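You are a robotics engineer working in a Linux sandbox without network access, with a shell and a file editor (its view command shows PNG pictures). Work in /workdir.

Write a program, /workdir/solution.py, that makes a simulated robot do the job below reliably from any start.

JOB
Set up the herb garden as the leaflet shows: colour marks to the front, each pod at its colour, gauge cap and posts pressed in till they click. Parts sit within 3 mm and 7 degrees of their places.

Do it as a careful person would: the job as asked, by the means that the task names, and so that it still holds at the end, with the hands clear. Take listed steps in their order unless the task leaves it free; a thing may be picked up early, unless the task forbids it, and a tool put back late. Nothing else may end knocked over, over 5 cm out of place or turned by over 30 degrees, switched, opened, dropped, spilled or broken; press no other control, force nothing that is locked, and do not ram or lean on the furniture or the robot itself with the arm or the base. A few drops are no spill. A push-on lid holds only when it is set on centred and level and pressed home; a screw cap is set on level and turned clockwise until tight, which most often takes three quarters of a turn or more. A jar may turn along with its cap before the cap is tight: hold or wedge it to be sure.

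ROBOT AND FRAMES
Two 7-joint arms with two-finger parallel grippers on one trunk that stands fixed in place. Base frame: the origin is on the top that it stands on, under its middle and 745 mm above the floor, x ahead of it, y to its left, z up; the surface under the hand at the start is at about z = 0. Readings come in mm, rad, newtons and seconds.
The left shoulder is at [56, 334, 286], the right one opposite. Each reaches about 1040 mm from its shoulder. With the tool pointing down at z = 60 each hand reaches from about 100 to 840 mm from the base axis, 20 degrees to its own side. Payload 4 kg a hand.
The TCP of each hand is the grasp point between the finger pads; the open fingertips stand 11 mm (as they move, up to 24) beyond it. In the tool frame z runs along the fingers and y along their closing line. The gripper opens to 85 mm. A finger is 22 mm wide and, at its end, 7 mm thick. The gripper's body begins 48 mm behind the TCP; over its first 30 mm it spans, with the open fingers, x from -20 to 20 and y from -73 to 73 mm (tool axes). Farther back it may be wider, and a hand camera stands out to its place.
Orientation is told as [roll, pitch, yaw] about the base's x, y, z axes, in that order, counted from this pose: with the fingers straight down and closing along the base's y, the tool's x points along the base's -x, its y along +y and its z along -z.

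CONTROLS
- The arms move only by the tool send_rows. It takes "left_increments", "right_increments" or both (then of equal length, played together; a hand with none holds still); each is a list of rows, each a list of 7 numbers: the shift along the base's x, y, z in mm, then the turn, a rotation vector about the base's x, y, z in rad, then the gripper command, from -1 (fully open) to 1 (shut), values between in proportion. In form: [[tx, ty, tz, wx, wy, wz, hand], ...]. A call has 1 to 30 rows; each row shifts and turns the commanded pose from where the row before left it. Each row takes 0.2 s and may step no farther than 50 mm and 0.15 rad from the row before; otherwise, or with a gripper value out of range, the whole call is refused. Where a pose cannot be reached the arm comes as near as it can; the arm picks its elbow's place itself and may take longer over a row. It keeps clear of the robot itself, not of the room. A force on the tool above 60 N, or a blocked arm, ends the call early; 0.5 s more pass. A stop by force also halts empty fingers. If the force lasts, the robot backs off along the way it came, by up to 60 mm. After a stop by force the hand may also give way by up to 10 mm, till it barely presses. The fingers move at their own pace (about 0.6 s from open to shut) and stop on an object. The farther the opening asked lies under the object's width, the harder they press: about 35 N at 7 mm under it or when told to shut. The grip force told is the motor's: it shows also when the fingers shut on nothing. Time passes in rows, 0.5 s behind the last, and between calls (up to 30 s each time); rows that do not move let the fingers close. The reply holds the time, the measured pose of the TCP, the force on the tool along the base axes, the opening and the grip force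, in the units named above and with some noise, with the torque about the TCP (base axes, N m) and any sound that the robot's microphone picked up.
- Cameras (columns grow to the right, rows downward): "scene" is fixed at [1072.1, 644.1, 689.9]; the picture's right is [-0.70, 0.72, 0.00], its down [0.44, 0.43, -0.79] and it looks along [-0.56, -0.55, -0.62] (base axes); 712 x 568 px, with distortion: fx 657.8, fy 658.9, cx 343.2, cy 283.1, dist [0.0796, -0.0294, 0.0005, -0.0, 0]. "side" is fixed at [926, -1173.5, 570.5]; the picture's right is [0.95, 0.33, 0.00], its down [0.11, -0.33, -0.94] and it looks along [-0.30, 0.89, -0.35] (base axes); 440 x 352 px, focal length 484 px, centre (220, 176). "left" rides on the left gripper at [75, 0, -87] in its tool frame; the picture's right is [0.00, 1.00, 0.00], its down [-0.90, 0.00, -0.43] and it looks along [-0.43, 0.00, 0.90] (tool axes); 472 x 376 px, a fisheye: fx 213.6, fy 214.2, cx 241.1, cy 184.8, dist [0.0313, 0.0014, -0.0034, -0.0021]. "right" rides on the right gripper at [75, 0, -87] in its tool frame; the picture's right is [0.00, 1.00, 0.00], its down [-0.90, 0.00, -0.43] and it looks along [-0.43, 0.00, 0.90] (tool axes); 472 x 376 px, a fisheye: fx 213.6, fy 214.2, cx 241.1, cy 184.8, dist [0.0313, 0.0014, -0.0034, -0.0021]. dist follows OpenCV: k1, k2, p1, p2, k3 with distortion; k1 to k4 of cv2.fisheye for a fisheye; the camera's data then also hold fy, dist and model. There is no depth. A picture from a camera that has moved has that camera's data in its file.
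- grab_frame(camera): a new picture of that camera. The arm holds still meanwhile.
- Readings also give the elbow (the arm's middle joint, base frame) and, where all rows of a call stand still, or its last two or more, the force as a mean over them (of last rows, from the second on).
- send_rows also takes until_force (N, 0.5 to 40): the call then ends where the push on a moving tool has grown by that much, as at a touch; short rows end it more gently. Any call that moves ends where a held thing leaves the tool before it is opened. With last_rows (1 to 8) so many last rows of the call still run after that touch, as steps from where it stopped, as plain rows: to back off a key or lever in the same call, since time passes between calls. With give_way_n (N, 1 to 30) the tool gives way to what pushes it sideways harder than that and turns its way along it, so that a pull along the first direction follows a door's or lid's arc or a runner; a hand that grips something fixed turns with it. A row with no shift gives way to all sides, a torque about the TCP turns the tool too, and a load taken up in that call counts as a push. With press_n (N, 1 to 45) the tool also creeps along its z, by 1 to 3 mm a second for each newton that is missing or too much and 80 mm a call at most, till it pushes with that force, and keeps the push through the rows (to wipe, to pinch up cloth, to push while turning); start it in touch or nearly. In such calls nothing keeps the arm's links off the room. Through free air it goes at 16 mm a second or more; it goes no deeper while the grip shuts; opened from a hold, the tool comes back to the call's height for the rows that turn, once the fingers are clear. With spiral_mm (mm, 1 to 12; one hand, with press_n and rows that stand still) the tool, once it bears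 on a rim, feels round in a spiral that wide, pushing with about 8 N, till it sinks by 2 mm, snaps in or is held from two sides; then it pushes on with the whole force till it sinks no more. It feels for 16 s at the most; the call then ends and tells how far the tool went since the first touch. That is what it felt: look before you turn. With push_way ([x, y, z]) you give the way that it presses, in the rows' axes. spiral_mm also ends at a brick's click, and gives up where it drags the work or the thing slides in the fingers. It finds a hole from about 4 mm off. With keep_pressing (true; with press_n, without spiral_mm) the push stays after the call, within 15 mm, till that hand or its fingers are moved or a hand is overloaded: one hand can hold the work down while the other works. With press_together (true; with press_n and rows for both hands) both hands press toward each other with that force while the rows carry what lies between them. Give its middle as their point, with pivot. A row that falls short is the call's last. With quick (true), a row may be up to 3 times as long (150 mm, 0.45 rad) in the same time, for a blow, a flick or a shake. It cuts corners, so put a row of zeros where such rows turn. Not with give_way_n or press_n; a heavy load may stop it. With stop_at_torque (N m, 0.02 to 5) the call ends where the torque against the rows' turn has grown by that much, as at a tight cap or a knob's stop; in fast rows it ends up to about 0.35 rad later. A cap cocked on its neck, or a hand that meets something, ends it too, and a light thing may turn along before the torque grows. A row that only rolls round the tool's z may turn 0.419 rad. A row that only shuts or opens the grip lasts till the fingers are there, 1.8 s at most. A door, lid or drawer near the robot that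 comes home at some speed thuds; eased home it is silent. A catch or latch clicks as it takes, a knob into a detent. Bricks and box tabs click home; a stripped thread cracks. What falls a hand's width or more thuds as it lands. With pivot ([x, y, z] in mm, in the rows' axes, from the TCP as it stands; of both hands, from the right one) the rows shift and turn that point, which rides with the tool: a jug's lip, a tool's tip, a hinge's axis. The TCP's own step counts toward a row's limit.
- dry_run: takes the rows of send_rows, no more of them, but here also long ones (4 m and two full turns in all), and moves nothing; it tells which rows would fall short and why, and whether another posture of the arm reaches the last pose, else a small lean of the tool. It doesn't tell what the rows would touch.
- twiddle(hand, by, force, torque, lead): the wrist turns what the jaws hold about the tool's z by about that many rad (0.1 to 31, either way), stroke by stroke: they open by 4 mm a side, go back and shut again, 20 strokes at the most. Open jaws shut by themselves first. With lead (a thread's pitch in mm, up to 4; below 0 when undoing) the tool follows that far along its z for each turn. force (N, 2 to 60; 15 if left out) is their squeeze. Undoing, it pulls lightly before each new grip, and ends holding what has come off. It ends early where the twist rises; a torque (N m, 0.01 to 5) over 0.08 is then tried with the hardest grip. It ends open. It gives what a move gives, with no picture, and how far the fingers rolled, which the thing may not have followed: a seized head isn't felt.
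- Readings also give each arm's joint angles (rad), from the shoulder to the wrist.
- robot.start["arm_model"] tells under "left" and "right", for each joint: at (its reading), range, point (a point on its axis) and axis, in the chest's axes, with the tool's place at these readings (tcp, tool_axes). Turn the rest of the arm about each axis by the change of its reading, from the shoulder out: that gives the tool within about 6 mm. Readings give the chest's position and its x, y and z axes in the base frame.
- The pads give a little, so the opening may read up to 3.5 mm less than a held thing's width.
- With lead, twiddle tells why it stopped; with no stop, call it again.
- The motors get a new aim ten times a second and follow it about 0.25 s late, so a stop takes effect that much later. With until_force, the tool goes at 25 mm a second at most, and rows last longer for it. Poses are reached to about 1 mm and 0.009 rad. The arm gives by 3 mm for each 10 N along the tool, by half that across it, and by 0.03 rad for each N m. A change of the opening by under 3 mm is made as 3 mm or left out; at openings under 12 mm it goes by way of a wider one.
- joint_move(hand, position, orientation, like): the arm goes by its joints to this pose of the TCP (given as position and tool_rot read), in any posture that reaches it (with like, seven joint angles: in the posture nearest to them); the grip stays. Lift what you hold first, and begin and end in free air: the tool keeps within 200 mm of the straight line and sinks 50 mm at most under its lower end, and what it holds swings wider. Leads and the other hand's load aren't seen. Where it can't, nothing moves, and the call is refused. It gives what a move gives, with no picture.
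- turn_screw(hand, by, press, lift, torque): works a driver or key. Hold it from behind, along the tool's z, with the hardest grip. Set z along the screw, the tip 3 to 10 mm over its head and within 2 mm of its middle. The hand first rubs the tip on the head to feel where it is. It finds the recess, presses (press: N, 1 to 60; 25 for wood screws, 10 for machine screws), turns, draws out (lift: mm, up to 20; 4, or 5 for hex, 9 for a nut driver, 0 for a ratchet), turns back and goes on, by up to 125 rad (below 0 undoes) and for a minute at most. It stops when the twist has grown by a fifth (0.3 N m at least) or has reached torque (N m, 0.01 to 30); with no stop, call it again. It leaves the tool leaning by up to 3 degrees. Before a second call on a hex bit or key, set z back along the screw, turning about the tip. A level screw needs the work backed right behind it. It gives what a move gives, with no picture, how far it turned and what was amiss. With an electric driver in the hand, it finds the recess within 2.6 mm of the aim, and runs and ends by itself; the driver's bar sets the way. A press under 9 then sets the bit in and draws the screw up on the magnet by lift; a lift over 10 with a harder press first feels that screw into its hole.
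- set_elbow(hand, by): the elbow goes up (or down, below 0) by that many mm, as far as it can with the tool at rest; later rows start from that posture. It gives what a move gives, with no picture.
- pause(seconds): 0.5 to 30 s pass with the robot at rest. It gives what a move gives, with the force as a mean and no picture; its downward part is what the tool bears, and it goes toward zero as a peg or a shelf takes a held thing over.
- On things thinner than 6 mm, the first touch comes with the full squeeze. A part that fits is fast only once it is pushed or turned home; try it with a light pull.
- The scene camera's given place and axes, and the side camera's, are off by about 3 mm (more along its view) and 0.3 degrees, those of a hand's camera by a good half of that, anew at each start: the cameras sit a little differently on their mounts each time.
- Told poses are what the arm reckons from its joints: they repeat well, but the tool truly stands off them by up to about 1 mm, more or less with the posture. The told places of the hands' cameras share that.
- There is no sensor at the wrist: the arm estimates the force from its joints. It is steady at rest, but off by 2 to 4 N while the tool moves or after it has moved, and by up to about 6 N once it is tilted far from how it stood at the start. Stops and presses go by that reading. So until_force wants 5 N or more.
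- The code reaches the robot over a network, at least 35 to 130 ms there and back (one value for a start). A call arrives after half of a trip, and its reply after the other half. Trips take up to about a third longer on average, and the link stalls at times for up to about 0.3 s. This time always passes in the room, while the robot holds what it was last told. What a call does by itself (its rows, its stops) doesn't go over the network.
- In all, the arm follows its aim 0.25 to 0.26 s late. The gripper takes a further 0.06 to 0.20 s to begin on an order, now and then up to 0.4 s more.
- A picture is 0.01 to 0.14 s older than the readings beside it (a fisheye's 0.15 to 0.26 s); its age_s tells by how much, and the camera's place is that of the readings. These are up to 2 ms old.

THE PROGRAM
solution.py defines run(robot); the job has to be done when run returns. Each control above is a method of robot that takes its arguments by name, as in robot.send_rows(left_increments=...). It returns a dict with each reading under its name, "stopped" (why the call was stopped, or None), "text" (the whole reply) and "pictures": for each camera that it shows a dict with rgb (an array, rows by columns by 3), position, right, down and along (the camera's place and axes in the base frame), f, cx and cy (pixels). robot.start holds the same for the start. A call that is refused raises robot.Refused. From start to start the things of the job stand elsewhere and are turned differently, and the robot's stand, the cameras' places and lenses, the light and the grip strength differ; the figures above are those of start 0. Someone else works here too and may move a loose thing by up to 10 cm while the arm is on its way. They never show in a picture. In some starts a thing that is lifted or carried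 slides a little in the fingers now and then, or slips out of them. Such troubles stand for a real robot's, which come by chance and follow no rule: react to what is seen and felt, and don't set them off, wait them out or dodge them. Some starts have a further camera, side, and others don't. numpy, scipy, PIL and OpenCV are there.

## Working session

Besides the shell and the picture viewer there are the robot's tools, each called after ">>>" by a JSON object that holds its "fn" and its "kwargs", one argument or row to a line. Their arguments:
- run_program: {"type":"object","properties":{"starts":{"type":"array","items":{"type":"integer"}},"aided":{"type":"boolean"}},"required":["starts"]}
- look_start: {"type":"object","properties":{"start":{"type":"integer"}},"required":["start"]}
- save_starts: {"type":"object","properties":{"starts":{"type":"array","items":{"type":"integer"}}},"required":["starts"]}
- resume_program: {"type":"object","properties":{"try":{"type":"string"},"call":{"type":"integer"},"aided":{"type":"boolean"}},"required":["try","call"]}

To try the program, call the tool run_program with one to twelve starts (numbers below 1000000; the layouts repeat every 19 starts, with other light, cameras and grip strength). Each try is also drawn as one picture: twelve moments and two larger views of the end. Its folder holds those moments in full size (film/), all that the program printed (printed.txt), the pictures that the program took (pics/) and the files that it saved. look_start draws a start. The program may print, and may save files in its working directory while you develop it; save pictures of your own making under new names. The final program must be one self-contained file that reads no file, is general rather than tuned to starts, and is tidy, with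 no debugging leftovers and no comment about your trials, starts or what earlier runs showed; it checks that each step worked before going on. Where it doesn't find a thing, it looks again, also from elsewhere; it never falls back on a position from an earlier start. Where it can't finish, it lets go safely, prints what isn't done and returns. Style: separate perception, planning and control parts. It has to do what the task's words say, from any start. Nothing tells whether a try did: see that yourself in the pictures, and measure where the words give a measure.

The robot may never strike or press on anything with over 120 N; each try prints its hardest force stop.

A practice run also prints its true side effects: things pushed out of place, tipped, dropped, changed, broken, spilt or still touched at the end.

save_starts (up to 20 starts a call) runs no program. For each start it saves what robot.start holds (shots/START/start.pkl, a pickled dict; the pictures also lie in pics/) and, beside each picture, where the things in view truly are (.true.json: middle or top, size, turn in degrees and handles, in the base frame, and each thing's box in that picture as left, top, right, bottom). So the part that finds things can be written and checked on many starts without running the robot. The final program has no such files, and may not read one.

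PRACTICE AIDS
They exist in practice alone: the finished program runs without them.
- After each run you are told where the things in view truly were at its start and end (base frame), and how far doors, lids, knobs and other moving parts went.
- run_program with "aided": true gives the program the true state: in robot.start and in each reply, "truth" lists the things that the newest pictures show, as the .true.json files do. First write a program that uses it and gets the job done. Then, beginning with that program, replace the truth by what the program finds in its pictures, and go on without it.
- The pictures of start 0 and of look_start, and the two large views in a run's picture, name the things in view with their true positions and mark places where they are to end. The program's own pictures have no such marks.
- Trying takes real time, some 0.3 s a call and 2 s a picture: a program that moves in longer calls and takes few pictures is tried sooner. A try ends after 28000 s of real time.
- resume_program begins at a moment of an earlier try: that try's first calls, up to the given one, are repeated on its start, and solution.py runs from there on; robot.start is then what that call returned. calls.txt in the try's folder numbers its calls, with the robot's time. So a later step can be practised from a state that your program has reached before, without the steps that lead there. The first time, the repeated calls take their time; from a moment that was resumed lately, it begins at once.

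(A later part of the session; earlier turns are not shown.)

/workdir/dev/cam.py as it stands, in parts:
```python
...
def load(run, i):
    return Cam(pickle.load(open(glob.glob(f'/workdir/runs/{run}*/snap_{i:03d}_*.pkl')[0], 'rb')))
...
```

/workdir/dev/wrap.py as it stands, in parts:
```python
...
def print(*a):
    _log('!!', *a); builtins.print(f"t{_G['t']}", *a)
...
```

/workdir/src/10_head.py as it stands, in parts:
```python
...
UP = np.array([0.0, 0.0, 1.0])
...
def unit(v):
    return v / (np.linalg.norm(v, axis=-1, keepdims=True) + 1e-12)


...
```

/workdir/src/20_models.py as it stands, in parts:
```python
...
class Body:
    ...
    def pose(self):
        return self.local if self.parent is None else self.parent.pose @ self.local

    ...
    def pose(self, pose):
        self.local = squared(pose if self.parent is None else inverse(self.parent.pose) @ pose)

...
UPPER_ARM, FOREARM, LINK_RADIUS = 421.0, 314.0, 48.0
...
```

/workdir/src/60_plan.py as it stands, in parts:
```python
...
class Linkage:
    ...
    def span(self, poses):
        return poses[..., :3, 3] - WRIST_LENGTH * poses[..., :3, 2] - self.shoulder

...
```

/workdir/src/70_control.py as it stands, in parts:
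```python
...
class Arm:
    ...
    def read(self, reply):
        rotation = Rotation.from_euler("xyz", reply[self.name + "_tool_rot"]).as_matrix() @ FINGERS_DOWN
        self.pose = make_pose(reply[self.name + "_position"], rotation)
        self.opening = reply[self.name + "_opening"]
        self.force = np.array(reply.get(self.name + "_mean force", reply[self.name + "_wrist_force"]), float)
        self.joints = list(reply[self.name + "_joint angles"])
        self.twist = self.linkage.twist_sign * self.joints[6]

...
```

```bash
cd /workdir && cat src/30_view.py src/40_search.py
```

```text
# ---------------------------------------------------------------------------
# Perception: pictures
# ---------------------------------------------------------------------------

def told_pose(picture):
    left, _, right = np.linalg.svd(np.array([picture["right"], picture["down"], picture["along"]], float).T)
    return make_pose(picture["position"], left @ right)


class View:
    """One picture with its camera. `mount` corrects the camera's told pose."""

    def __init__(self, picture, mount=np.eye(4)):
        self.told = told_pose(picture)
        self.pose = self.told @ mount
        self.focal = np.array([picture["f"], picture.get("fy", picture["f"])], float)
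        self.centre = np.array([picture["cx"], picture["cy"]], float)
        self.dist = np.array(picture.get("dist", np.zeros(5)), float)
        self.fisheye = picture.get("model") == "fisheye"
        self.image = cv2.GaussianBlur(np.asarray(picture["rgb"], np.float32), (0, 0), 0.6)
        self.size = np.array(self.image.shape[1::-1])
        self.free = np.zeros(self.image.shape[:2], np.uint8)
        self.free[3:-3, 3:-3] = 1
        if self.fisheye:
            rows, columns = np.indices(self.free.shape)
            self.free[np.hypot(columns - self.size[0] / 2, rows - self.size[1] / 2) > 0.53 * self.size[0]] = 0
        self.wood = np.zeros(3, np.float32)
        self._maps = {}

    @property
    def eye(self):
        return self.pose[:3, 3]

    def project(self, points):
        local = (points - self.eye) @ self.pose[:3, :3]
        flat, depth, k = local[..., :2], local[..., 2:], self.dist
        if self.fisheye:
            radius = np.linalg.norm(flat, axis=-1, keepdims=True) + 1e-9
            angle = np.minimum(np.arctan2(radius, depth), 1.5)
            square = angle * angle
            bent = angle * (1 + square * (k[0] + square * (k[1] + square * (k[2] + square * k[3]))))
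            return flat / radius * bent * self.focal + self.centre
        flat = flat / np.maximum(depth, 1.0)
        square = np.minimum((flat * flat).sum(-1, keepdims=True), 1.5)
        tangential = 2 * flat * (flat @ k[[3, 2]])[..., None] + square * k[[3, 2]]
        return (flat * (1 + square * (k[0] + square * (k[1] + square * k[4]))) + tangential) * self.focal + self.centre

    def at(self, layer, pixels):
        """The values of a picture-sized layer at the nearest pixels."""
        index = np.clip(np.rint(pixels), 0, self.size - 1).astype(np.intp)
        return layer[index[..., 1], index[..., 0]]

    def shows(self, pixels):
        return self.at(self.free, pixels) > 0

    def hide(self, corners, margin=2):
        """Takes the convex body with these corners out of the picture."""
        spans = corners[:, None, None] + (corners - corners[:, None])[:, :, None] * np.linspace(0, 0.5, 4)[:, None]
        hull = cv2.convexHull(np.rint(self.project(spans.reshape(-1, 3))).clip(-5000, 5000).astype(np.int32))
        cv2.fillConvexPoly(self.free, hull, 0)
        cv2.polylines(self.free, [hull], True, 0, 2 * margin)

    def hide_balls(self, centres, radii):
        ahead = (centres - self.eye) @ self.pose[:3, 2] > 0
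        sizes = 1.2 * self.focal[0] * (radii + 4) / np.linalg.norm(centres - self.eye, axis=1)
        for pixel, size in zip(self.project(centres[ahead]), sizes[ahead]):
            cv2.circle(self.free, np.rint(pixel).astype(int).tolist(), int(size) + 1, 0, -1)

    def without(self, bodies):
        """The same picture with these bodies taken out of it."""
        view = copy.copy(self)
        view.free = self.free.copy()
        for body in bodies:
            for solid in body.shape.solids:
                corners = transform(body.pose, solid.vertices[::max(len(solid.vertices) // 24, 1)])
                if ((corners - self.eye) @ self.pose[:3, 2] > 0).any():
                    view.hide(corners, 1)
        return view

    def cached(self, key, compute):
        if key not in self._maps:
            self._maps[key] = compute()
        return self._maps[key]

    def log_colours(self):
        """Per pixel: log brightness, log red over green, log blue over green."""
        def compute():
            log = np.log(cv2.GaussianBlur(self.image, (0, 0), 0.7) + 3)
            return np.dstack([log.mean(2), log[..., 0] - log[..., 1], log[..., 2] - log[..., 1]])
        return self.cached("log", compute)

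    def edge_tensor(self, blur):
        """Per pixel: the xx, xy and yy products of the colour gradient, relative to the brightness."""
        def compute():
            smooth = cv2.GaussianBlur(self.image, (0, 0), blur)
            scale = (1 + blur) / 16 / (smooth.mean(2, keepdims=True) + DARK_LEVEL)
            gx, gy = (cv2.Sobel(smooth, cv2.CV_32F, *order) * scale for order in ((1, 0), (0, 1)))
            return np.dstack([(gx * gx).mean(2), (gx * gy).mean(2), (gy * gy).mean(2)])
        return self.cached(("tensor", blur), compute)


# ---------------------------------------------------------------------------
# Perception: fitting a shape's edges to pictures
# ---------------------------------------------------------------------------

DARK_LEVEL = 30.0       # added to the brightness, so that grain in the dark makes no edges
CLEAR_EDGE = 0.025      # relative contrast per pixel of an edge that is plain to see
RAY_STEPS = np.geomspace(1.0, 120.0, 16)


def sample_loop(loop, eye, spacing):
    """Points and directions along a closed line, `spacing` rad apart as seen from the eye."""
    ends = np.roll(loop, -1, 0)
    pieces = np.linspace(0, 1, 9)[:-1, None] if len(loop) < 12 else np.zeros((1, 1))
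    starts = (loop[:, None] + (ends - loop)[:, None] * pieces).reshape(-1, 3)
    steps = np.roll(starts, -1, 0) - starts
    sight = unit(starts - eye)
    arc = np.r_[0, np.cumsum(np.linalg.norm(np.roll(sight, -1, 0) - sight, axis=1))]
    count = max(12, int(arc[-1] / spacing))
    place = np.interp((np.arange(count) + 0.5) / count * arc[-1], arc, np.arange(len(arc)))
    index = np.minimum(place.astype(int), len(starts) - 1)
    return starts[index] + steps[index] * (place - index)[:, None], unit(steps[index])


def silhouette(solid, eye):
    """The solid's outline from the eye, anticlockwise like the lines drawn on a top face."""
    sight = unit(solid.vertices - eye)
    ahead = unit(sight.mean(0))
    for _ in range(20):
        ahead = unit(ahead + 0.1 * sight[np.argmin(sight @ ahead)] * ((sight @ ahead).min() < 0.2))
    across = unit(np.cross(ahead, np.eye(3)[np.argmin(np.abs(ahead))]))
    flat = np.stack([sight @ across, sight @ np.cross(across, ahead)], 1) / np.maximum(sight @ ahead, 1e-3)[:, None]
    return solid.vertices[cv2.convexHull(1000 * flat.astype(np.float32), returnPoints=False)[:, 0]]


class Outline:
    """The edges of a shape at a pose that one view should show, as points in the base frame."""

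    def __init__(self, shape, pose, view, others=(), spacing=3.0):
        eye = transform(inverse(pose), view.eye)
        loops = [(silhouette(solid, eye), solid.tone, None) for solid in shape.solids if solid.tone is not None]
        loops += [(loop, tone, loop[0, 2]) for loop, tone in shape.lines]
        points, tangents, tones = [], [], []
        for loop, tone, height in loops:
            along, direction = sample_loop(loop, eye, spacing / view.focal[0])
            points.append(along)
            tangents.append(direction)
            tones.append(np.full(len(along), tone if height is None or eye[2] > height else 0))
        points, tangents, tones = np.vstack(points), np.vstack(tangents), np.concatenate(tones)
        rays = points[:, None] + unit(eye - points)[:, None] * RAY_STEPS[:, None]
        keep = shape.distance(rays).min(1) > -0.4
        points, whole = transform(pose, points), keep.sum()
        keep &= view.shows(view.project(points))
        for other in others:
            keep[keep] = ~other.hides(points[keep], view.eye)
        self.share = keep.sum() / max(whole, 1)
        self.view, self.points, self.tones = view, points[keep], tones[keep]
        self.blur = shape.softness * view.focal[0] / np.linalg.norm(eye - shape.middle)
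        self.pixels = view.project(self.points)
        direction = unit(view.project(self.points + 0.1 * tangents[keep] @ pose[:3, :3].T) - self.pixels)
        self.outward = np.stack([-direction[:, 1], direction[:, 0]], 1)

    def score(self, offsets, blur):
        """For each shift of the shape: how well the picture's edges follow the outline (about 0 to 1)."""
        pixels = self.view.project(self.points + offsets[:, None])
        xx, xy, yy = np.moveaxis(self.view.at(self.view.edge_tensor(blur), pixels), -1, 0)
        nx, ny = self.outward.T
        across = np.sqrt(np.maximum(nx * nx * xx + 2 * nx * ny * xy + ny * ny * yy, 0))
        along = np.sqrt(np.maximum(xx + yy - across * across, 0))
        agreement = (across - along) / (across + along + CLEAR_EDGE)
        return (agreement * self.view.shows(pixels)).sum(1)

    def match(self, reach):
        """For each point: the outward offset (px) of the likeliest edge within reach, and its weight."""
        reach, margin = reach + self.blur / 2, int(4 * self.blur)
        offsets = 0.5 * np.arange(-int(2 * reach) - 3 - margin, int(2 * reach) + 4 + margin)
        sideways = self.outward[:, ::-1] * [1, -1]
        probes = self.pixels[:, None] + self.outward[:, None] * offsets[:, None]
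        profile = 0
        for side in (-1, 0, 1):
            where = (probes + side * sideways[:, None]).astype(np.float32)
            profile = profile + cv2.remap(self.view.image, where, None, cv2.INTER_CUBIC, None, cv2.BORDER_REPLICATE) / 3
        if margin:
            profile = ndimage.gaussian_filter1d(profile, 2 * self.blur, axis=1)[:, margin:-margin]
            offsets, probes = offsets[margin:-margin], probes[:, margin:-margin]
        slope = profile[:, :-2] - profile[:, 2:]
        size = np.sqrt((slope * slope).mean(2))
        contrast = size * np.hypot(1, self.blur) / (profile[:, 1:-1].mean(2) + DARK_LEVEL)
        contrast *= np.where(slope[..., 1:].sum(2) * self.tones[:, None] < 0, 0.25, 1.0)
        before, here, after = size[:, :-2], size[:, 1:-1], size[:, 2:]
        merit = (contrast / (contrast + 2 * CLEAR_EDGE))[:, 1:-1]
        merit *= (here >= before) & (here > after) & self.view.shows(probes[:, 2:-2])
        places = offsets[2:-2] + 0.25 * (before - after) / np.minimum(before - 2 * here + after, -1e-6)
        best = np.argmax(merit * np.exp(-0.5 * (offsets[2:-2] / reach) ** 2), axis=1)[:, None]
        weight = np.take_along_axis(merit, best, 1)[:, 0]
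        return np.where(weight > 0, np.take_along_axis(places, best, 1)[:, 0], 0), weight

    def gradient(self):
        """Outward motion in the picture (px) for each mm that a point moves along the base's axes."""
        moved = self.view.project(self.points[:, None] + 0.01 * np.eye(3)) - self.pixels[:, None]
        return (moved * self.outward[:, None]).sum(2) / 0.01


@dataclass
class Fit:
    pose: np.ndarray
    support: float      # share of the outline that lies on an edge
    count: int          # points of the outline in view
    weakest: float = 0  # the same share among the points that fix it in the level direction where it is least


def fit_shape(shape, pose, views, freedom, others=(), frame=None, reaches=(4, 3, 2, 1.5, 1.5), mount_freedom=None):
    """Moves the shape till its outline lies on the pictures' edges.

    `freedom` is how far it is expected to shift and turn, along the axes and
    about the origin of `frame`. With `mount_freedom` the mount of the views'
    common camera is adjusted as well, in the views themselves.
    """
    frame = make_pose(pose[:3, 3]) if frame is None else frame
    axes, pivot = frame[:3, :3], frame[:3, 3]
    spread = np.r_[freedom, 0.12, np.full(6, 1e-9) if mount_freedom is None else mount_freedom]
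    total, start, told = np.zeros(13), pose, [view.pose for view in views]
    for reach in reaches:
        rows, gaps, weights = [], [], []
        for view in views:
            outline = Outline(shape, pose, view, others)
            if len(outline.points) == 0:
                continue
            gap, weight = outline.match(reach)
            slope, camera = outline.gradient(), view.pose[:3, :3]
            rows.append(np.c_[slope @ axes, np.cross(outline.points - pivot - axes @ total[:3], slope) @ axes,
                              np.where(outline.tones == 0, 1, outline.tones),
                              -slope @ camera, -np.cross(outline.points - view.eye, slope) @ camera] * spread)
            gaps.append(gap)
            weights.append(weight)
        if not rows:
            return Fit(pose, 0.0, 0)
        rows, gaps, weights = np.vstack(rows), np.concatenate(gaps), np.concatenate(weights)
        gaps, count = gaps - rows[:, 6] * total[6] / spread[6], len(gaps)
        step = np.zeros(13)
        for tolerance in np.geomspace(reach / 1.5, reach / 4, 6):
            trust = weights ** 2 / (1 + ((gaps - rows @ step) / tolerance) ** 2) ** 2 * 10 / np.sqrt(count)
            step = np.linalg.solve(rows.T @ (rows * trust[:, None]) + np.eye(13), rows.T @ (trust * gaps) - total / spread)
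        agree = (np.abs(gaps - rows @ step) < 0.7) & (weights > 0.15)
        facing = np.abs(unit(rows[:, :2] / spread[:2]) @ circle(1, 0, count=8)[:4, :2].T) ** 4
        support, weakest = agree.mean(), (agree @ facing / (facing.sum(0) + 1)).min()
        total += step * spread
        pose = frame @ make_pose(total[:3], turn(total[3:6])) @ inverse(frame) @ start
        if mount_freedom is not None:
            for view, before in zip(views, told):
                view.pose = before @ make_pose(total[7:10], turn(total[10:]))
    return Fit(pose, support, count, weakest)


# ---------------------------------------------------------------------------
# Perception: colours, and the search for things
# ---------------------------------------------------------------------------

# log(red / green) and log(blue / green), counted from those of the wooden top
HUES = {"green": (-0.75, -0.35), "red": (0.70, 0.19), "purple": (0.18, 0.80), "yellow": (-0.06, -0.69),
        "orange": (0.40, -0.58), "glossy orange": (0.27, -0.14), "blue": (-0.35, 0.50), "pale": (-0.23, 0.29),
        "grey": (-0.23, 0.29)}
POD_COLOURS = ("green", "purple", "yellow", "red")
WORK_AREA = ((-100.0, 900.0), (-860.0, 860.0))


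def ramp(value, low, high):
    return np.clip((value - low) / (high - low), 0, 1)


def wood_colour(view, middle):
    """The colour of the wooden top in this camera, taken round a point on it."""
    spots = lattice(np.arange(-300, 300, 10), np.arange(-300, 300, 10), (0,)) + [*middle[:2], 0]
    pixels = view.project(spots)
    colours = view.at(view.log_colours(), pixels[view.shows(pixels)])
    colours = colours[(colours[:, 1] - colours[:, 2] > 0.45) & (colours[:, 0] > 3.5)]
    return np.median(colours, axis=0) if len(colours) > 20 else np.float32([4.7, 0.29, -0.4])


def likeness(view, colour):
    """Per pixel, from 0 to 1: how much it looks like the named colour."""
    def compute():
        relative = view.log_colours() - view.wood
        light, hue = relative[..., 0], relative[..., 1:]
        if colour == "dark":
            return ramp(light, -0.7, -1.2) * ramp(hue[..., 1], 0.55, 0.4)
        if colour == "wood":
            return ramp(np.linalg.norm(hue, axis=2), 0.25, 0.15) * ramp(light, -1.0, -0.7)
        aim = np.array(HUES[colour])
        share = hue @ aim / (aim @ aim)
        aside = np.linalg.norm(hue - share[..., None] * aim, axis=2)
        if colour == "pale":
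            return ramp(share, 0.35, 0.65) * ramp(share, 1.55, 1.3) * ramp(aside, 0.2, 0.1) * ramp(light, -0.6, -0.2)
        if colour == "blue":
            return ramp(share, 0.7, 0.85) * ramp(aside, 0.2, 0.1) * ramp(light, -1.6, -1.1)
        if colour == "grey":
            return ramp(share, 0.15, 0.4) * ramp(share, 1.6, 1.3) * ramp(aside, 0.2, 0.1) * ramp(light, -1.4, -1.0)
        if colour == "glossy orange":
            return ramp(share, 0.4, 0.7) * ramp(aside, 0.2, 0.1) * ramp(light, -0.45, -0.25)
        plain = ramp(share, 0.3, 0.65) * ramp(aside, 0.3, 0.15) * ramp(light, -1.5, -1.0)
        return np.maximum(plain, likeness(view, "glossy orange")) if colour == "orange" else plain
    return view.cached(colour, lambda: compute().astype(np.float32))


def seen_colour(views, colour, points):
    """How far the views that show the points agree that they have the colour; NaN if none shows them."""
    total, seen = np.zeros(points.shape[:-1]), np.zeros(points.shape[:-1])
    least = np.ones(points.shape[:-1])
    for view in views:
        pixels = view.project(points)
        shown, value = view.shows(pixels), view.at(likeness(view, colour), pixels)
        total += value * shown
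        seen += shown
        least = np.where(shown, np.minimum(least, value), least)
    return np.where(seen > 0, (total / np.maximum(seen, 1) + least) / 2, np.nan)


def colour_share(views, colour, points, others):
    """How much the points have the colour, over the views in which the other bodies leave them free; NaN if none do."""
    values = []
    for view in views:
        pixels = view.project(points)
        shown = view.shows(pixels)
        for other in others:
            shown[shown] = ~other.hides(points[shown], view.eye)
        values += list(view.at(likeness(view, colour), pixels[shown]))
    return np.mean(values) if values else np.nan


def slab(length, width, z, x=0.0, y=0.0):
    return lattice(np.linspace(-length, length, int(length / 8) + 2) / 2 + x,
                   np.linspace(-width, width, int(width / 8) + 2) / 2 + y, (z,))


def rim(length, width, z):
    points = slab(length, width, z)
    return points[(np.abs(points[:, 0]) > length / 2 - 1) | (np.abs(points[:, 1]) > width / 2 - 1)]


def disc(radius, z):
    return np.vstack([circle(radius, z, count=10), circle(radius / 2, z, count=5)])


def leaflet_pattern():
    rows = [(z, z * np.tan(LEAFLET_LEAN)) for z in (15, 90, 165, 240)]
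    pattern = [("pale", 0.25, slab(410, 0, z, 0, y)) for z, y in rows]
    pattern += [("pale", -0.15, lattice((-245, -230, 230, 245), (y,), (z,))) for z, y in rows]
    return pattern + [("pale", -0.4, slab(410, 0, 0, 0, -16)), ("pale", -0.3, slab(410, 0, 290, 0, 151))]


def pod_pattern(colour):
    return [(colour, 1, disc(10, 54)), (colour, -1, circle(24, 54, count=12))]


# A pattern lists level sets of points of a standing thing that should (weight
# above 0) or should not (below 0) have a colour.
TANK_PATTERN = [("pale", 0.6, rim(316, 100, 70)), ("pale", 0.4, slab(316, 100, 30)), ("pale", -0.8, rim(354, 136, 70))]
DECK_PATTERN = ([("pale", 0.6, slab(250, 16, 8, 0, 34)), ("pale", -0.3, rim(285, 121, 8)),
                 ("pale", -0.4, np.vstack([disc(10, 8) + [x, 0, 0] for x in HOLE_XS]))]
                + [(colour, 0.6, np.vstack([slab(24, 6, 8, x, MARK_Y) for x in HOLE_XS])) for colour in POD_COLOURS])
LAMP_PATTERN = [("pale", 1, slab(310, 32, 20)), ("pale", -0.9, rim(350, 76, 20))]
FLOAT_PATTERN = [("orange", 0.5, disc(5, 90)), ("orange", 0.5, disc(5, 77)), ("orange", -1, circle(17, 90, count=12))]
CAP_PATTERN = [("orange", 1, disc(11, 45)), ("orange", -1, circle(26, 45, count=12))]
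BASKET_PATTERN = [("dark", 0.6, disc(16, 43)), ("dark", 0.4, disc(10, 12)), ("dark", -0.7, circle(30, 43, count=12))]
DOME_PATTERN = [("pale", 0.6, disc(16, 32)), ("pale", 0.4, disc(16, 12)), ("pale", -0.7, circle(33, 28, count=12))]
POST_PATTERN = [("grey", 0.14, disc(4, z)) for z in (70, 100, 130, 160)] + [("blue", 0.44, circle(16, 0, count=12))]
BASKET_RIM_IN_DOME = circle(19.5, 13, count=16)


def fallen_pattern(shape, bands, lean):
    """The pattern of a round part that rests at a lean. `bands` are its colours, each between two heights."""
    rest, steps, pattern = shape.resting(lean), np.arange(-108, 109, 6), []
    for colour, low, high in bands:
        inside = transform(rest, np.vstack([disc(shape.width / 4, z) for z in np.linspace(low, high, int(high - low) // 9 + 1)]))
        inside[:, 2] = inside[:, 2].mean()
        level = lattice(steps, steps, inside[:1, 2])
        outside = level[np.abs(shape.distance(transform(inverse(rest), level)) - 12) < 3]
        pattern += [(colour, 1 / len(bands), inside), (colour, -0.7 / len(bands), outside)]
    return pattern


def pattern_score(views, pattern, pose):
    scores = [seen_colour(views, colour, transform(pose, points)) for colour, _, points in pattern]
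    return sum(weight * np.nansum(score) / max(np.isfinite(score).sum(), 1)
               for (_, weight, _), score in zip(pattern, scores))


def scan(views, pattern, floor, area=WORK_AREA, turning=False, count=6, cell=4.0):
    """The poses, standing at the height `floor`, where the pattern suits the pictures best."""
    xs, ys = np.arange(*area[0], cell), np.arange(*area[1], cell)
    layers = []
    for colour, _, points in pattern:
        spots = lattice(xs, ys, (floor + points[0, 2],)).reshape(len(xs), len(ys), 3)
        layers.append(np.nan_to_num(seen_colour(views, colour, spots)).astype(np.float32))
    half = int(max(np.hypot(*points[:, :2].T).max() for _, _, points in pattern) / cell) + 1
    best, best_yaw = np.full(layers[0].shape, -np.inf), np.zeros(layers[0].shape)
    for yaw in np.radians(np.arange(0, 360, 4)) if turning else [0.0]:
        score = 0
        for layer, (_, weight, points) in zip(layers, pattern):
            kernel = np.zeros((2 * half + 1,) * 2, np.float32)
            index = np.rint(points @ turn(UP * yaw).T / cell).astype(int) + half
            np.add.at(kernel, (index[:, 0], index[:, 1]), weight / len(points))
            score = score + cv2.filter2D(layer, -1, kernel, borderType=cv2.BORDER_CONSTANT)
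        best_yaw[score > best] = yaw
        best = np.maximum(best, score)
    best = best + 1e-3 * ndimage.gaussian_filter(best, 2)
    peaks = np.argwhere((best == ndimage.maximum_filter(best, int(36 / cell) | 1)) & (best > 0.1))
    peaks = peaks[np.argsort(-best[tuple(peaks.T)])[:count]]
    return [(best[i, j], level_pose(xs[i], ys[j], floor, best_yaw[i, j])) for i, j in peaks]


def slide_to_edges(shape, pose, views, span, step, others=()):
    """Tries level shifts within `span`; gives the edge score on which the views agree best, and its pose."""
    steps = np.arange(-span, span + step / 2, step)
    offsets, scores = lattice(steps, steps, (0,)), []
    for view in views:
        per_mm = view.focal[0] / np.linalg.norm(view.eye - pose[:3, 3])
        outline = Outline(shape, pose, view, others, spacing=max(2.0, shape.radius * per_mm / 14))
        if outline.share > 0.3:
            scores.append(outline.score(offsets, 0.6 if step * per_mm < 2 else 1.3) / len(outline.points))
    if not scores:
        return np.nan, pose
    score = (2 * np.mean(scores, 0) + np.min(scores, 0)) / 3
    best = np.argmax(score - 1e-5 * np.linalg.norm(offsets, axis=1))
    return score[best], shifted(pose, offsets[best])


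def edge_scan(shape, pose, views, area, others, count, tile=40.0):
    """Like `scan`, for a thing that shows by its outline more than by its colour."""
    results = [slide_to_edges(shape, shifted(pose, [x, y, 0]), views, tile / 2 + 1, 3, others)
               for x, y in lattice(*(np.arange(low + tile / 2, high, tile) for low, high in area))]
    return [pose for _, pose in best_of(results, count)]


def best_of(results, count):
    return sorted((result for result in results if result[0] > 0.1), key=lambda result: -result[0])[:count]


def colour_spots(views, colour, area, top, count=3, cell=5.0):
    """The points, up to the height `top`, where the views agree best that they show the colour."""
    axes = [np.arange(*span, cell) for span in (*area, (0, top))]
    points = lattice(*axes)
    score = np.nan_to_num(seen_colour(views, colour, points)).reshape([len(axis) for axis in axes])
    score = ndimage.gaussian_filter(score, 1.2)
    peaks = np.flatnonzero((score == ndimage.maximum_filter(score, 9)) & (score > 0.05))
    return points[peaks[np.argsort(-score.flat[peaks])[:count]]]


def scan_for_fallen_deck(views, area, others):
    """Poses of a deck that lies face up at any height and slope, found from two of its marks."""
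    spots, results = np.vstack([colour_spots(views, colour, area, 130) for colour in POD_COLOURS]), []
    for (first, last), (first_x, last_x) in product(permutations(spots, 2), combinations(HOLE_XS, 2)):
        if abs(np.linalg.norm(last - first) - (last_x - first_x)) < 12:
            along = unit(last - first)
            across = unit(np.cross(UP, along))
            line = make_pose((first + last) / 2, np.c_[along, across, np.cross(along, across)])
            for roll in np.linspace(-1.5, 1.5, 21):
                pose = line @ turned([roll, 0, 0]) @ level_pose(-(first_x + last_x) / 2, -MARK_Y, -DECK_THICKNESS)
                if transform(pose, DECK.vertices)[:, 2].min() > -15:
                    results.append((pattern_score(views, DECK_PATTERN, pose), pose))
    results = [slide_to_edges(DECK, shifted(pose, UP * rise), views, 6, 2, others)
               for _, pose in best_of(results, 40) for rise in (-4, 4)]
    return [pose for _, pose in best_of(results, 4)]


def scan_for_fallen(shape, bands, views, masked, area, others):
    """Poses of a round part that lies on its side or stands on its head."""
    poses = []
    for lean, headings in ((shape.lying, np.arange(0, 2 * np.pi, np.pi / 12)), (np.pi, [0.0])):
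        for colour, place in scan(masked, fallen_pattern(shape, bands, lean), TRAY_FLOOR / 2, area, lean < np.pi, 3):
            results = [slide_to_edges(shape, place @ turned(UP * heading) @ shape.resting(lean), views, 12, 2, others)
                       for heading in headings if colour > 0.3]
            poses += [pose for _, pose in best_of(results, 3)]
    return poses
```

```bash
cd /workdir && cat dev/wrap.py && cat dev/ed.py dev/ev.sh dev/blk.sh dev/t20.py && ls runs/015_start3 | head -20
```

```text
# ---- development wrapper (never part of the final program)
import pickle, time, json, os, traceback, builtins
np.set_printoptions(precision=2, suppress=True, linewidth=220)
_cfg = json.load(open('/workdir/dev/cfg.json')) if os.path.exists('/workdir/dev/cfg.json') else {}
_G = {'calls': 0, 'pics': 0, 'job': None, 'truth': None, 't': 0, 'step': -1, 'odd': {}}
def _log(*a):
    with open('log.txt', 'a') as f: builtins.print(*a, file=f)
def print(*a):
    _log('!!', *a); builtins.print(f"t{_G['t']}", *a)
def _p(P):
    return f"{P[:3,3].round(1)} yaw {np.degrees(yaw_of(P)):.2f} tilt {(P[:2,2]*1000).round()}"
def _rel(P):
    j = _G['job']; return _p(inverse(j.scene.tank.pose) @ P)
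class _Robot:
    def __init__(s, r): s._r = r; s.Refused = r.Refused; s.start = r.start
    def __getattr__(s, n):
        f = getattr(s._r, n)
        def call(**k):
            r = f(**k); _G['calls'] += 1
            if r.get('truth'): _G['truth'] = r['truth']
            _G['t'] = r.get('time_s', _G['t'])
            if n == 'send_rows':
                h = 'left' if 'left_increments' in k else 'right'; rows = np.array(k[h + '_increments']); o = {a: b for a, b in k.items() if 'increments' not in a and a != 'push_way'}
                extra = {a: b for a, b in r.items() if not a.startswith(('left_', 'right_', 'chest', 'stopped', 'left joints', 'right joints')) and a not in ('text', 'pictures', 'time_s', 'truth')}
                st = r['stopped']; st = '' if not st else 'TOUCH' if 'as much as was asked' in st else 'STOP ' + st
                _log(f"   #{_G['calls']} t{_G['t']} {h[0]} n{len(rows)} d{rows[:,:3].sum(0).round(1)} w{(rows[:,3:6].sum(0)*1000).round()} {o or ''} -> {r[h+'_position']} F{np.round(r.get(h+'_mean force', r[h+'_wrist_force']),1)} o{r[h+'_opening']}/{r[h+'_grip_force']} {st} {extra or ''}")
            elif n == 'dry_run':
                if 'short' in r['text']: _log('   dry', r['text'][:200])
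            elif n == 'grab_frame':
                if 'heard' in r: _log('   heard in picture call', r['heard'])
            else: _log(f"   #{_G['calls']}", n, k, r['text'][:300])
            return r
        return call
def _wrap(cls, name, after=None, before=None):
    if name not in cls.__dict__: return
    f = cls.__dict__[name]; static = isinstance(f, staticmethod); f = f.__func__ if static else f
    def g(*a, **k):
        try: before and before(*a, **k)
        except Exception: _log('wrapper:', traceback.format_exc()[-200:])
        r = f(*a, **k)
        if after:
            try: after(r, *a, **k)
            except Exception: _log('wrapper:', traceback.format_exc()[-200:])
        return r
    setattr(cls, name, staticmethod(g) if static else g)
_fit_shape = fit_shape
def fit_shape(*a, **k):
    _G['fit'] = r = _fit_shape(*a, **k); return r
_slide = slide_to_edges
def slide_to_edges(*a, **k):
    r = _slide(*a, **k); _G['edge'] = r[0]; _G['edges'] = (_G.get('edges', []) + [round(float(r[0]), 2)])[-4:]; return r
def _f(): f = _G['fit']; return f"{f.support:.2f}/{f.weakest:.2f}/{f.count}"
def _bodies(j): return [(b.name, next(n for n, v in globals().items() if v is b.shape), b.pose, b is j.held) for b in j.scene.bodies()]
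_NAMES = {'herb garden tank': 'tank', 'planting deck': 'deck', 'grow lamp': 'lamp', 'level float': 'float', 'pod basket': 'basket', 'pod dome': 'dome',
          'basil pod': 'green pod', 'chive pod': 'purple pod', 'dill pod': 'yellow pod', 'chilli pod': 'red pod'}
def _compare(j):
    for t in _G['truth'] or []:
        n = _NAMES.get(t['name'], t['name']); bs = [b for b in j.scene.bodies() if b.name == n]
        if not j.seats: continue
        b = min(bs, key=lambda b: np.linalg.norm(b.middle - t['centre']), default=None)
        d = np.array([99, 99, 99.]) if b is None else np.array(t['centre']) - b.middle
        if b is not None and b is j.held:
            _log(f"    true held - belief, tool axes {(d @ b.parent.pose[:3,:3]).round(1)} tilt {t['tilt']} vs {np.degrees(lean_of(b.pose)):.1f}" + (' SLID' if np.linalg.norm(d) > 3.2 or abs(t['tilt'] - np.degrees(lean_of(b.pose))) > 2.5 else ''))
        elif np.linalg.norm(d) > 6 or abs(t['tilt'] - np.degrees(lean_of(b.pose))) > 5:
            key = (n, tuple(np.round(np.array(t['centre']) / 6)), round(t['tilt'] / 5))
            if key not in _G['odd']: _G['odd'][key] = 1; _log('    ODD', n, t['centre'], 'yaw', t['yaw'], 'tilt', t['tilt'], 'true - belief', d.round())
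def _take(v, cams, name):
    _G['pics'] += 1; j = _G['job']; v.tag = _G['pics']
    d = dict(v.__dict__); d['_maps'] = {}; d['image'] = v.image.astype(np.float16)
    pickle.dump({'view': d, 'name': name, 'bodies': _bodies(j), 'truth': _G['truth'], 'tools': {h: (a.pose, a.opening) for h, a in j.arms.items()}}, open(f'v{v.tag:03d}.pkl', 'wb'))
    _log(f"  pic {v.tag} {name} #{_G['calls']}"); _compare(j)
_wrap(Cameras, 'take', _take)
def _save(r, job, *a):
    _G['step'] += 1
    rb = job.link.robot; job.link.robot = None; fv = job.cameras.first_views; job.cameras.first_views = []; st = job.link.start; job.link.start = None
    class P(pickle.Pickler):
        def persistent_id(s, o):
            if isinstance(o, Shape): return ('S', next(n for n, v in globals().items() if v is o))
            if isinstance(o, type) and o.__name__ in globals() and globals()[o.__name__] is o and o.__module__ == Job.__module__: return ('C', o.__name__)
    P(open(f"state{_G['step']:02d}.pkl", 'wb')).dump((job, _G['step'], _G['calls']))
    job.link.robot = rb; job.cameras.first_views = fv; job.link.start = st
    _log(f" saved state {_G['step']} at call {_G['calls']}")
def _restore(path, robot):
    class U(pickle.Unpickler):
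        def persistent_load(s, i): return globals()[i[1]]
    job, step, calls = U(open(path, 'rb')).load()
    job.link.robot, job.link.start = robot, robot.start; _G.update(job=job, step=step, calls=calls)
    job.__dict__.setdefault('thuds_explained', 0); job.__dict__.setdefault('failed_grasps', []); job.__dict__.setdefault('rest', getattr(job, 'taken_from', None))
    job.linkages = {n: a.linkage for n, a in job.arms.items()}
    for a in job.arms.values():
        a.read(robot.start); a.__dict__.setdefault('home', a.pose); a.__dict__.setdefault('home_joints', a.joints)
    if job.seats:
        new = leaflet_steps([s.name.split()[0] for s in job.seats[7:11]])
        for n, o in zip(new, job.seats): n.part = o.part
        job.seats = new[:_cfg.get('until')]
    return job
_wrap(Job, '__init__', before=lambda j, r: _G.update(job=j))
_inst = Job.install
def _install(j, seat):
    _log(f"== {seat.name} {seat.x} t{_G['t']} cpu {time.process_time():.0f}"); _inst(j, seat); _save(None, j)
Job.install = _install
_wrap(Job, 'recover', None, lambda j: (_log(f"== recover t{_G['t']}"), _save(None, j)))
_wrap(Job, 'review', None, lambda j: _log(f"== review t{_G['t']}"))
_share = colour_share
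def colour_share(*a):
    r = _share(*a); _G['share'] = round(float(r), 2); return r
def _prepared(r, j):
    _log('tank', _p(j.scene.tank.pose), 'missing', j.scene.missing(), [s.name for s in j.seats[7:11]])
    for b in j.scene.loose: _log('  ', b.name, _p(b.pose))
    _save(r, j)
_wrap(Job, 'prepare', _prepared)
_wrap(Scene, 'search', lambda r, s, *a, **k: _log(' search, missing then', s.missing()))
_wrap(Scene, 'find_front', lambda r, s, *a, **k: _log(' front', r))
_wrap(Scene, 'find_tank', lambda r, s, *a, **k: _log(' find_tank', r, s.tank and _p(s.tank.pose)))
_wrap(Scene, 'calibrate', lambda r, s, v: _log(' calib', _f(), None if r is None else (r[:3, 3].round(2), (Rotation.from_matrix(r[:3, :3]).as_rotvec() * 1000).round(1)), 'tank', _p(s.tank.pose)))
_wrap(Scene, 'refine', lambda r, s, part, views: _log('  refine', r, part.name, f"edge {_G['edge']:.2f}", _p(part.pose)))
_wrap(Scene, 'seated', lambda r, s, part, views: _log('  seated', r, part.name, 'colour', _G.pop('share', None), f"edge {_G['edges'][-len(views):]}", _f(), _rel(_G['fit'].pose)))
_wrap(Scene, 'track_garden', lambda r, s, *a, **k: _log('  garden', r, _f(), _p(_G['fit'].pose)))
_wrap(Scene, 'track_held', lambda r, part, view, tool: _log('  held', round(float(r), 2), 'moved', (inverse(tool) @ part.pose - _G['loc'])[:3, 3].round(1), (turn_between(_G['loc'], inverse(tool) @ part.pose) * 1000).round()), lambda part, view, tool: _G.update(loc=inverse(tool) @ part.pose))
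_wrap(Job, 'choose', lambda r, j, ts, e: _log(' choose', len(ts), *([] if r is None else [r.part.name, r.part.middle.round(), f'lean {lean_of(r.part.pose):.2f}', r.hand, f'pitch {np.arccos(-r.grip[2,2]):.1f} cost {r.cost:.1f} to', r.goal[:3, 3].round(), f'lean {lean_of(r.goal):.2f}'])))
_wrap(Scene, 'free_places', lambda r, *a: _log(' free', [p[:2, 3].round().tolist() for p in r]))
def _joints(r, a, reply): _G[a.name] = np.maximum(_G.get(a.name, 0), np.abs(a.joints))
_wrap(Arm, 'read', _joints)
def _heldrel(r, *a, **k):
    j = _G['job']
    if j.held is not None and np.linalg.norm((j.held.pose - j.scene.tank.pose)[:2, 3]) < 170: _log('    part in tank frame', _rel(j.held.pose), '' if r is None else round(float(r), 2))
for _n in ('lower', 'wiggle', 'settle'): _wrap(Arm, _n, _heldrel)
_run = run
def run(robot):
    robot = _Robot(robot)
    try:
        if _cfg.get('state'):
            job = _restore(_cfg['state'], robot)
            if _cfg.get('recover'): job.recover()
            job.work(); job.finish(); job.report()
        else: _run(robot)
    except Exception:
        _log(traceback.format_exc()); print(traceback.format_exc()[-200:])
    _log(f"end t{_G['t']} cpu {time.process_time():.0f} joints {_G.get('left')} {_G.get('right')}")
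# practice only: let go of chosen parts on purpose, to try the recovery
_bring = Job.bring
def _dropping(j, seat):
    plan = _cfg.get('drops', {})
    key = seat.name.split()[-1]
    if key in plan and not _G.get('dropped' + key):
        _G['dropped' + key] = True
        arm, part = j.held.parent, j.held
        rng = np.random.default_rng(int(abs(j.scene.tank.pose[1, 3]) * 7 + len(key) * 1000 + j.link.start['left_position'][0]) + _cfg.get('seed', 0))
        if rng.random() < _cfg.get('chance', 1):
            route_to = j.goal(seat)[:3, 3]
            for _ in range(200):
                u = rng.uniform(0.1, 1.0); spot = part.middle * (1 - u) + route_to * u + rng.normal(0, 1, 3) * [60, 40, 0] * (key != 'deck'); spot[2] = 20
                if key == 'deck' or (min(b.distance(spot) for b in j.obstacles()) > 55 and spot[0] < 640): break
            tilt = 0 if key == 'deck' else rng.uniform(*plan[key]) * rng.choice([-1, 1])
            tool = make_pose([spot[0], spot[1], 0], tool_rotation(arm.linkage.heading(arm.pose) + rng.uniform(-0.8, 0.8), tilt))
            low = ball_centres(tool, j.balls(arm))[:, 2] - j.balls(arm)[:, 3]
            try:
                j.go(arm, [shifted(tool, UP * (h - low.min())) for h in ((90, 100) if key == 'deck' else (30, 50, 80))])
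                _log(f'DROP {key} at {spot.round()} tilt {tilt:.1f}')
                asked = arm.asked; arm.set_opening(part.shape.width + 14); arm.shift(UP * 70); arm.set_opening(asked)
            except NoWay: _log('no drop')
            j.check_hold()
    return _bring(j, seat)
Job.bring = _dropping
def sub(f,a,b,n=1):
    p='/workdir/src/'+f if not f.startswith('/') else f; s=open(p).read()
    assert s.count(a)>=1,('not found',f,a[:60]); assert n==0 or s.count(a)==n,('count',s.count(a),f,a[:60])
    open(p,'w').write(s.replace(a,b))
def cut(f,a,b,new):
    p='/workdir/src/'+f; s=open(p).read(); i=s.index(a); j=s.index(b,i+1) if b else len(s)
    open(p,'w').write(s[:i]+new+s[j:])
#!/bin/bash
# ev.sh run: the events of a log
grep -E "^==|DROP|ODD|!!| choose| free|search|refine False|dry|STOP|SLID|^end" /workdir/runs/$1/log.txt | awk '/^== [^r]/{h=$0; next} /choose/ && / lean 0.0[0-9] (left|right)/{next} {if(h){print h; h=""}; print}' | sed -E 's/  +/ /g; s/\[ /[/g; s/\.0([],])/\1/g; s/ cpu [0-9]+//' | uniq -c | sed -E 's/^ +1 //' | cut -c1-${W:-140}
#!/bin/bash
# blk.sh run pattern [nth]: print the block of the log
awk -v p="$2" -v n="${3:-1}" '/^==/{on=0} $0 ~ "^== " p {c++; if(c==n) on=1} on' /workdir/runs/$1/log.txt | sed -E 's/  +/ /g; s/\[ /[/g; s/w\[-?0\. -?0\. -?0\.\] ?//; s/until_force/uf/' | cut -c1-${W:-150}
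# re-run a search on recorded views: t20.py run name '[x,y]' pics...
exec(open('dev/load.py').read())
run,name,spot=sys.argv[1],sys.argv[2],np.array(eval(sys.argv[3]),float)
vs=[V(run,int(n)) for n in sys.argv[4:]]
sc=Scene(); bs=vs[-1].bodies
sc.tank=[b for b in bs if b.name=='tank'][0]; sc.leaflet=next((b for b in bs if b.name=='leaflet'),None); sc.loose=[b for b in bs if b.name not in('tank','leaflet')]
if name not in sc.missing(): sc.loose.remove(min([b for b in sc.loose if b.name==name],key=lambda b:np.linalg.norm(b.middle[:2]-spot)))
ex=Scene.examine
def exam(kind,pose,*a):
    s=ex(kind,pose,*a); print(f'  {transform(s.pose,kind.shape.middle)} lean {np.degrees(lean_of(s.pose)):.0f} head {np.degrees(heading_of(s.pose[:3,2])):.0f} yaw {np.degrees(yaw_of(s.pose)):.0f} colour {s.colour:.2f} edges {s.edges:.2f} belief {s.belief:.2f}'); return s
Scene.examine=staticmethod(exam)
n=len(sc.loose); t=time.time(); sc.search(vs,around(spot,270),True); print('time',round(time.time()-t,1),[(b.name,b.middle) for b in sc.loose[n:]])
if sc.loose[n:]: b=sc.loose[n]; sheet([zoom(v,b.shape,b.pose,300) for v in vs],len(vs))
calls.txt
film
film.png
log.txt
pics
printed.txt
solution.py
state00.pkl
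state01.pkl
state02.pkl
state03.pkl
state04.pkl
state05.pkl
state06.pkl
state07.pkl
state08.pkl
state09.pkl
state10.pkl
state11.pkl
state12.pkl
```

```bash
cd /workdir && cat dev/load.py && dev/ev.sh 015_start3 | grep -v dry | tail -40; grep -n "dry" runs/015_start3/log.txt | tail -5 | cut -c1-260
```

```text
import sys,pickle,glob,time,json
for f in sorted(glob.glob('/workdir/src/[0-9]*.py')): exec(compile(open(f).read(),f,'exec'))
np.set_printoptions(precision=2,suppress=True,linewidth=200)
def overlay(shape,pose,v,size=360,others=(),pad=6):
    o=Outline(shape,pose,v,others)
    if len(o.pixels)==0: return np.zeros((size,size,3),np.uint8)
    gap,w=o.match(1.5)
    lo,hi=o.pixels.min(0)-pad,o.pixels.max(0)+pad; c=(lo+hi)/2; s=size/(hi-lo).max()
    A=np.array([[s,0,size/2-s*c[0]],[0,s,size/2-s*c[1]]])
    im=cv2.warpAffine((255*(v.image[...,::-1].clip(0,255)/255)**0.7*(0.6+0.4*v.free[...,None])).astype(np.uint8),A,(size,size),flags=cv2.INTER_CUBIC)
    for p,g,ww in zip(o.pixels,gap,w):
        q=(p*s+A[:,2]); cv2.circle(im,(int(q[0]*16),int(q[1]*16)),16,(0,255,0) if abs(g)<.7 and ww>.15 else (0,0,255),-1,cv2.LINE_AA,4)
    return im
def sheet(ims,cols,name='/workdir/tmp/a.png'):
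    ims=list(ims)
    while len(ims)%cols: ims.append(ims[0]*0)
    cv2.imwrite(name,np.vstack([np.hstack(ims[i:i+cols]) for i in range(0,len(ims),cols)]))
def shot(i):
    s = pickle.load(open(f'/workdir/shots/{i}/start.pkl', 'rb')); d = {}
    for c in s['pictures']:
        for o in json.load(open(f'/workdir/shots/{i}/pics/000_{c}.true.json'))['things']: d[(o['name'], tuple(o['centre']))] = o
    return s, list(d.values())
def revive(d):
    v=View.__new__(View); v.__dict__.update(d); v._maps={}; return v
def views(run):
    o=pickle.load(open(glob.glob(f'/workdir/runs/{run}/views.pkl')[0],'rb'))
    return {k:([revive(d) for d in vs] if k not in('truth','calhand') else vs) for k,vs in o.items()}
def pic(v,size=(472,376)):
    return cv2.resize((255*(v.image[...,::-1].clip(0,255)/255)**0.8*(0.55+0.45*v.free[...,None])+np.array([60,0,0])*(1-v.free[...,None])).clip(0,255).astype(np.uint8),size,interpolation=cv2.INTER_AREA)
def V(run,i):
    o=pickle.load(open(glob.glob(f'/workdir/runs/{run}/v{i:03d}.pkl')[0],'rb')); v=revive(o['view']); v.image=v.image.astype(np.float32)
    v.bodies=[Body(n,globals()[s],p) for n,s,p,h in o['bodies']]; v.held=next((b for b,x in zip(v.bodies,o['bodies']) if x[3]),None); v.truth=o['truth']; v.tools=o['tools']; v.name=o['name']
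    return v
import re
def zoom(v,shape,pose,size=480,pad=10,gamma=.55,every=2):
    o=Outline(shape,pose,v)
    if not len(o.pixels): return np.zeros((size,size,3),np.uint8)
    lo,hi=o.pixels.min(0)-pad,o.pixels.max(0)+pad; c=(lo+hi)/2; s=size/(hi-lo).max(); A=np.array([[s,0,size/2-s*c[0]],[0,s,size/2-s*c[1]]])
    im=cv2.warpAffine(v.image[...,::-1],A,(size,size),flags=cv2.INTER_CUBIC); im=(255*(im.clip(0,255)/np.percentile(im,98)).clip(0,1)**gamma).astype(np.uint8)
    for q in o.pixels[::every]*s+A[:,2]: cv2.circle(im,(int(q[0]),int(q[1])),1,(0,0,255),-1)
    return im
def helds(run):
    out=[]
    for blk in open(f'runs/{run}/log.txt').read().split('== ')[1:]:
        for n in re.findall(r'pic (\d+) scene #\d+\n(?:    .*\n)*  held',blk): out.append(int(n)-1)
    return out
def remask(v):
    v.free[:]=0; v.free[3:-3,3:-3]=1
    for pose,op in v.tools.values():
        for blk in hand_blocks(op): v.hide(transform(pose,blk),1)
        b=hand_balls(op); b=b[b[:,2]<-70]; v.hide_balls(ball_centres(pose,b),b[:,3])
    return v
== recover t164.0
      2  search, missing then ['cap']
 search, missing then []
== cap 0 t205.5
 choose 4 cap [627. -36. 16.] lean 1.57 right pitch 0.8 cost 8.4 to [483. 22. 70.] lean 0.00
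== yellow pod 47.0 t382.0
== red pod 104.0 t404.6
== dome -104.0 t426.6
DROP dome at [615. 304. 20.] tilt 1.0
!! Setback: the dome slipped out of the fingers.
== recover t446.5
 ODD dome [531, 280, 29] yaw 104.0 tilt 90 true - belief [-2. -141. 3.]
 search, missing then []
== dome 47.0 t505.1
 ODD red pod [497, -80, 68] yaw 39.0 tilt 0 true - belief [-6. -1. 0.]
== dome 104.0 t549.7
 choose 2 dome [530. 278. 27.] lean 1.61 left pitch 0.8 cost 7.2 to [497. -81. 70.] lean 0.00
!! Setback: the left arm has no clear way.
== recover t565.8
      2  true held - belief, tool axes [1.3 -0.4 -1. ] tilt 90 vs 92.8 SLID
== dome 104.0 t569.5
!! Setback: the left arm has no clear way.
== recover t573.2
      2  true held - belief, tool axes [1.3 -0.4 -1. ] tilt 90 vs 92.8 SLID
== dome 104.0 t576.8
!! Setback: the left arm has no clear way.
== recover t580.5
      2  true held - belief, tool axes [1.3 -0.4 -1. ] tilt 90 vs 92.8 SLID
== dome 104.0 t584.1
!! Setback: the left arm has no clear way.
== recover t587.9
      2  true held - belief, tool axes [1.3 -0.4 -1. ] tilt 90 vs 92.8 SLID
== dome 104.0 t591.5
!! Setback: the left arm has no clear way.
== recover t595.2
      2  true held - belief, tool axes [1.3 -0.4 -1. ] tilt 90 vs 92.8 SLID
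== dome 104.0 t598.8
!! Setback: the left arm has no clear way.
!! Not done: dome, post, post, lamp.
end t612.9 joints [1.03 1.36 1.93 2.32 0.67 2.05 2.25] [1.01 1.27 0.85 1.85 1.13 1.69 2.46]
702:   dry left hand would fall short: row 2 (row 2: joint 6 at its end (1 is at the shoulder); short by 38.0 mm and 0.017 rad; another posture of the arm reaches the last pose)
703:   dry left hand would fall short: row 1, 2 (row 1: joint 6 at its end (1 is at the shoulder); short by 4.0 mm and 0.017 rad; another posture of the arm reaches the last pose)
715:   dry left hand would fall short: row 1, 2 (row 1: joint 6 at its end (1 is at the shoulder); short by 4.0 mm and 0.017 rad; another posture of the arm reaches the last pose)
716:   dry left hand would fall short: row 2 (row 2: joint 6 at its end (1 is at the shoulder); short by 38.0 mm and 0.017 rad; another posture of the arm reaches the last pose)
717:   dry left hand would fall short: row 1, 2 (row 1: joint 6 at its end (1 is at the shoulder); short by 4.0 mm and 0.017 rad; another posture of the arm reaches the last pose)
```

```bash
cd /workdir && cat > dev/st.py <<'EOF'
exec(open('dev/load.py').read())
def state(path):
    class U(pickle.Unpickler):
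        def persistent_load(s, i): return globals()[i[1]]
        def find_class(s, m, n):
            return globals()[n] if n in globals() and isinstance(globals()[n], type) and not m.startswith(('numpy','scipy','builtins')) else super().find_class(m, n)
    return U(open(path, 'rb')).load()[0]
EOF
cat > dev/t21.py <<'EOF'
exec(open('dev/st.py').read())
rows=[]
for p in sorted(glob.glob('runs/015_*/state*.pkl')+glob.glob('runs/013_*/state*.pkl')):
    try: j=state(p)
    except Exception as e: continue
    for a in j.arms.values():
        L=a.linkage; span=L.span(a.pose); st=np.linalg.norm(span); ahead=unit(span)
        along=(UPPER_ARM**2-FOREARM**2+st**2)/(2*st); rise=np.sqrt(max(UPPER_ARM**2-along**2,0))
        out=[]
        for k in (1,.85):
            el=along*ahead+k*rise*unit(UP-ahead*ahead[2]); out.append(np.arccos(unit(span-el)@a.pose[:3,2]))
        rows.append([abs(a.joints[5]),*out,np.arccos(-a.pose[2,2]),st,*a.joints[:5]])
r=np.unique(np.round(rows,3),axis=0); print(len(r)); print(r[-25:]); 
for lo in (1.0,1.3,1.5,1.7,1.9):
    m=(r[:,0]>lo)&(r[:,0]<lo+.2); print(lo,m.sum(),np.percentile(r[m,0]-r[m,1],[0,10,50,90,100]))
EOF
python3 dev/t21.py; python3 - <<'EOF'
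import pickle
s=pickle.load(open('/workdir/shots/0/start.pkl','rb')); print(s['arm_model']['left']['range'])
EOF
```

```text
[[-3.05433, 3.05433], [-2.19911, 2.19911], [-3.05433, 3.05433], [0.03491, 2.53073], [-3.05433, 3.05433], [-2.04204, 2.04204], [-3.05433, 3.05433]]Traceback (most recent call last):
  File "/workdir/dev/t21.py", line 12, in <module>
    rows.append([abs(a.joints[5]),*out,np.arccos(-a.pose[2,2]),st,*a.joints[:5]])
                     ^^^^^^^^
AttributeError: 'Arm' object has no attribute 'joints'
```

```bash
cd /workdir && sed -i 's/    for a in j.arms.values():/    for a in [a for a in j.arms.values() if hasattr(a,"joints")]:/' dev/t21.py && python3 dev/t21.py
```

```text
179
[[  1.5    1.49   1.57   0.01 544.16  -0.89   0.25  -0.86   1.47   0.18]
 [  1.51   1.5    1.58   0.01 547.09  -0.2    0.18   0.52   1.48  -0.09]
 [  1.51   1.07   1.15   0.   589.81  -2.11  -1.13  -1.79   1.29  -1.09]
 [  1.51   1.49   1.57   0.   544.59  -0.22   0.24   1.03   1.51  -0.21]
 [  1.51   1.5    1.58   0.01 545.98   0.56   0.22   0.99   1.51  -0.18]
 [  1.52   1.5    1.57   0.   545.84   0.58   0.23   1.03   1.51  -0.19]
 [  1.52   1.49   1.57   0.   545.68   0.58   0.23   1.03   1.51  -0.2 ]
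 [  1.52   1.5    1.58   0.01 546.04   0.57   0.23   1.02   1.51  -0.19]
 [  1.52   1.54   1.59   0.01 713.47   0.78   1.08  -0.03   0.54   0.03]
 [  1.52   1.5    1.58   0.01 546.17   0.58   0.23   1.02   1.51  -0.19]
 [  1.52   1.52   1.59   0.01 658.23   0.46   0.69   0.14   0.94  -0.09]
 [  1.52   1.53   1.59   0.   686.31   0.27   0.88  -0.39   0.78   0.3 ]
 [  1.52   1.49   1.57   0.01 544.55   0.26   0.25   1.14   1.51  -0.22]
 [  1.52   1.54   1.61   0.36 654.01   0.74   0.83  -0.05   0.98  -0.27]
 [  1.53   1.49   1.57   0.   543.07   0.73   0.28   1.28   1.52  -0.27]
 [  1.56   1.58   1.66   0.57 550.96   0.53   0.65  -0.19   1.48  -0.06]
 [  1.56   1.49   1.57   0.   544.53   0.36   0.34   1.36   1.51  -0.32]
 [  1.62   1.1    1.15   0.81 569.1    0.62   1.07  -0.93   1.39   1.54]
 [  1.68   1.68   1.74   0.42 670.9    0.29   0.94   0.11   0.89  -0.31]
 [  1.74   1.5    1.58   0.01 546.43  -2.66  -0.59  -1.46   1.46  -0.6 ]
 [  1.98   1.99   2.06   0.83 662.09   0.22   1.1   -0.4    0.93   0.15]
 [  2.     2.02   2.07   0.8  707.49   0.04   1.32   0.17   0.61  -0.3 ]
 [  2.05   2.07   2.14   0.82 667.14   0.33   1.    -0.09   0.91  -0.03]
 [  2.05   2.07   2.14   0.81 666.81   0.33   0.99  -0.1    0.91  -0.03]
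 [  2.06   2.08   2.14   0.81 666.78   0.33   0.98  -0.1    0.91  -0.03]]
1.0 43 [-0.22 -0.01 -0.    0.06  0.07]
1.3 55 [-0.02 -0.    0.    0.04  0.29]
1.5 21 [-0.03 -0.02  0.02  0.07  0.52]
1.7 1 [0.24 0.24 0.24 0.24 0.24]
1.9 5 [-0.02 -0.02 -0.02 -0.01 -0.01]
```

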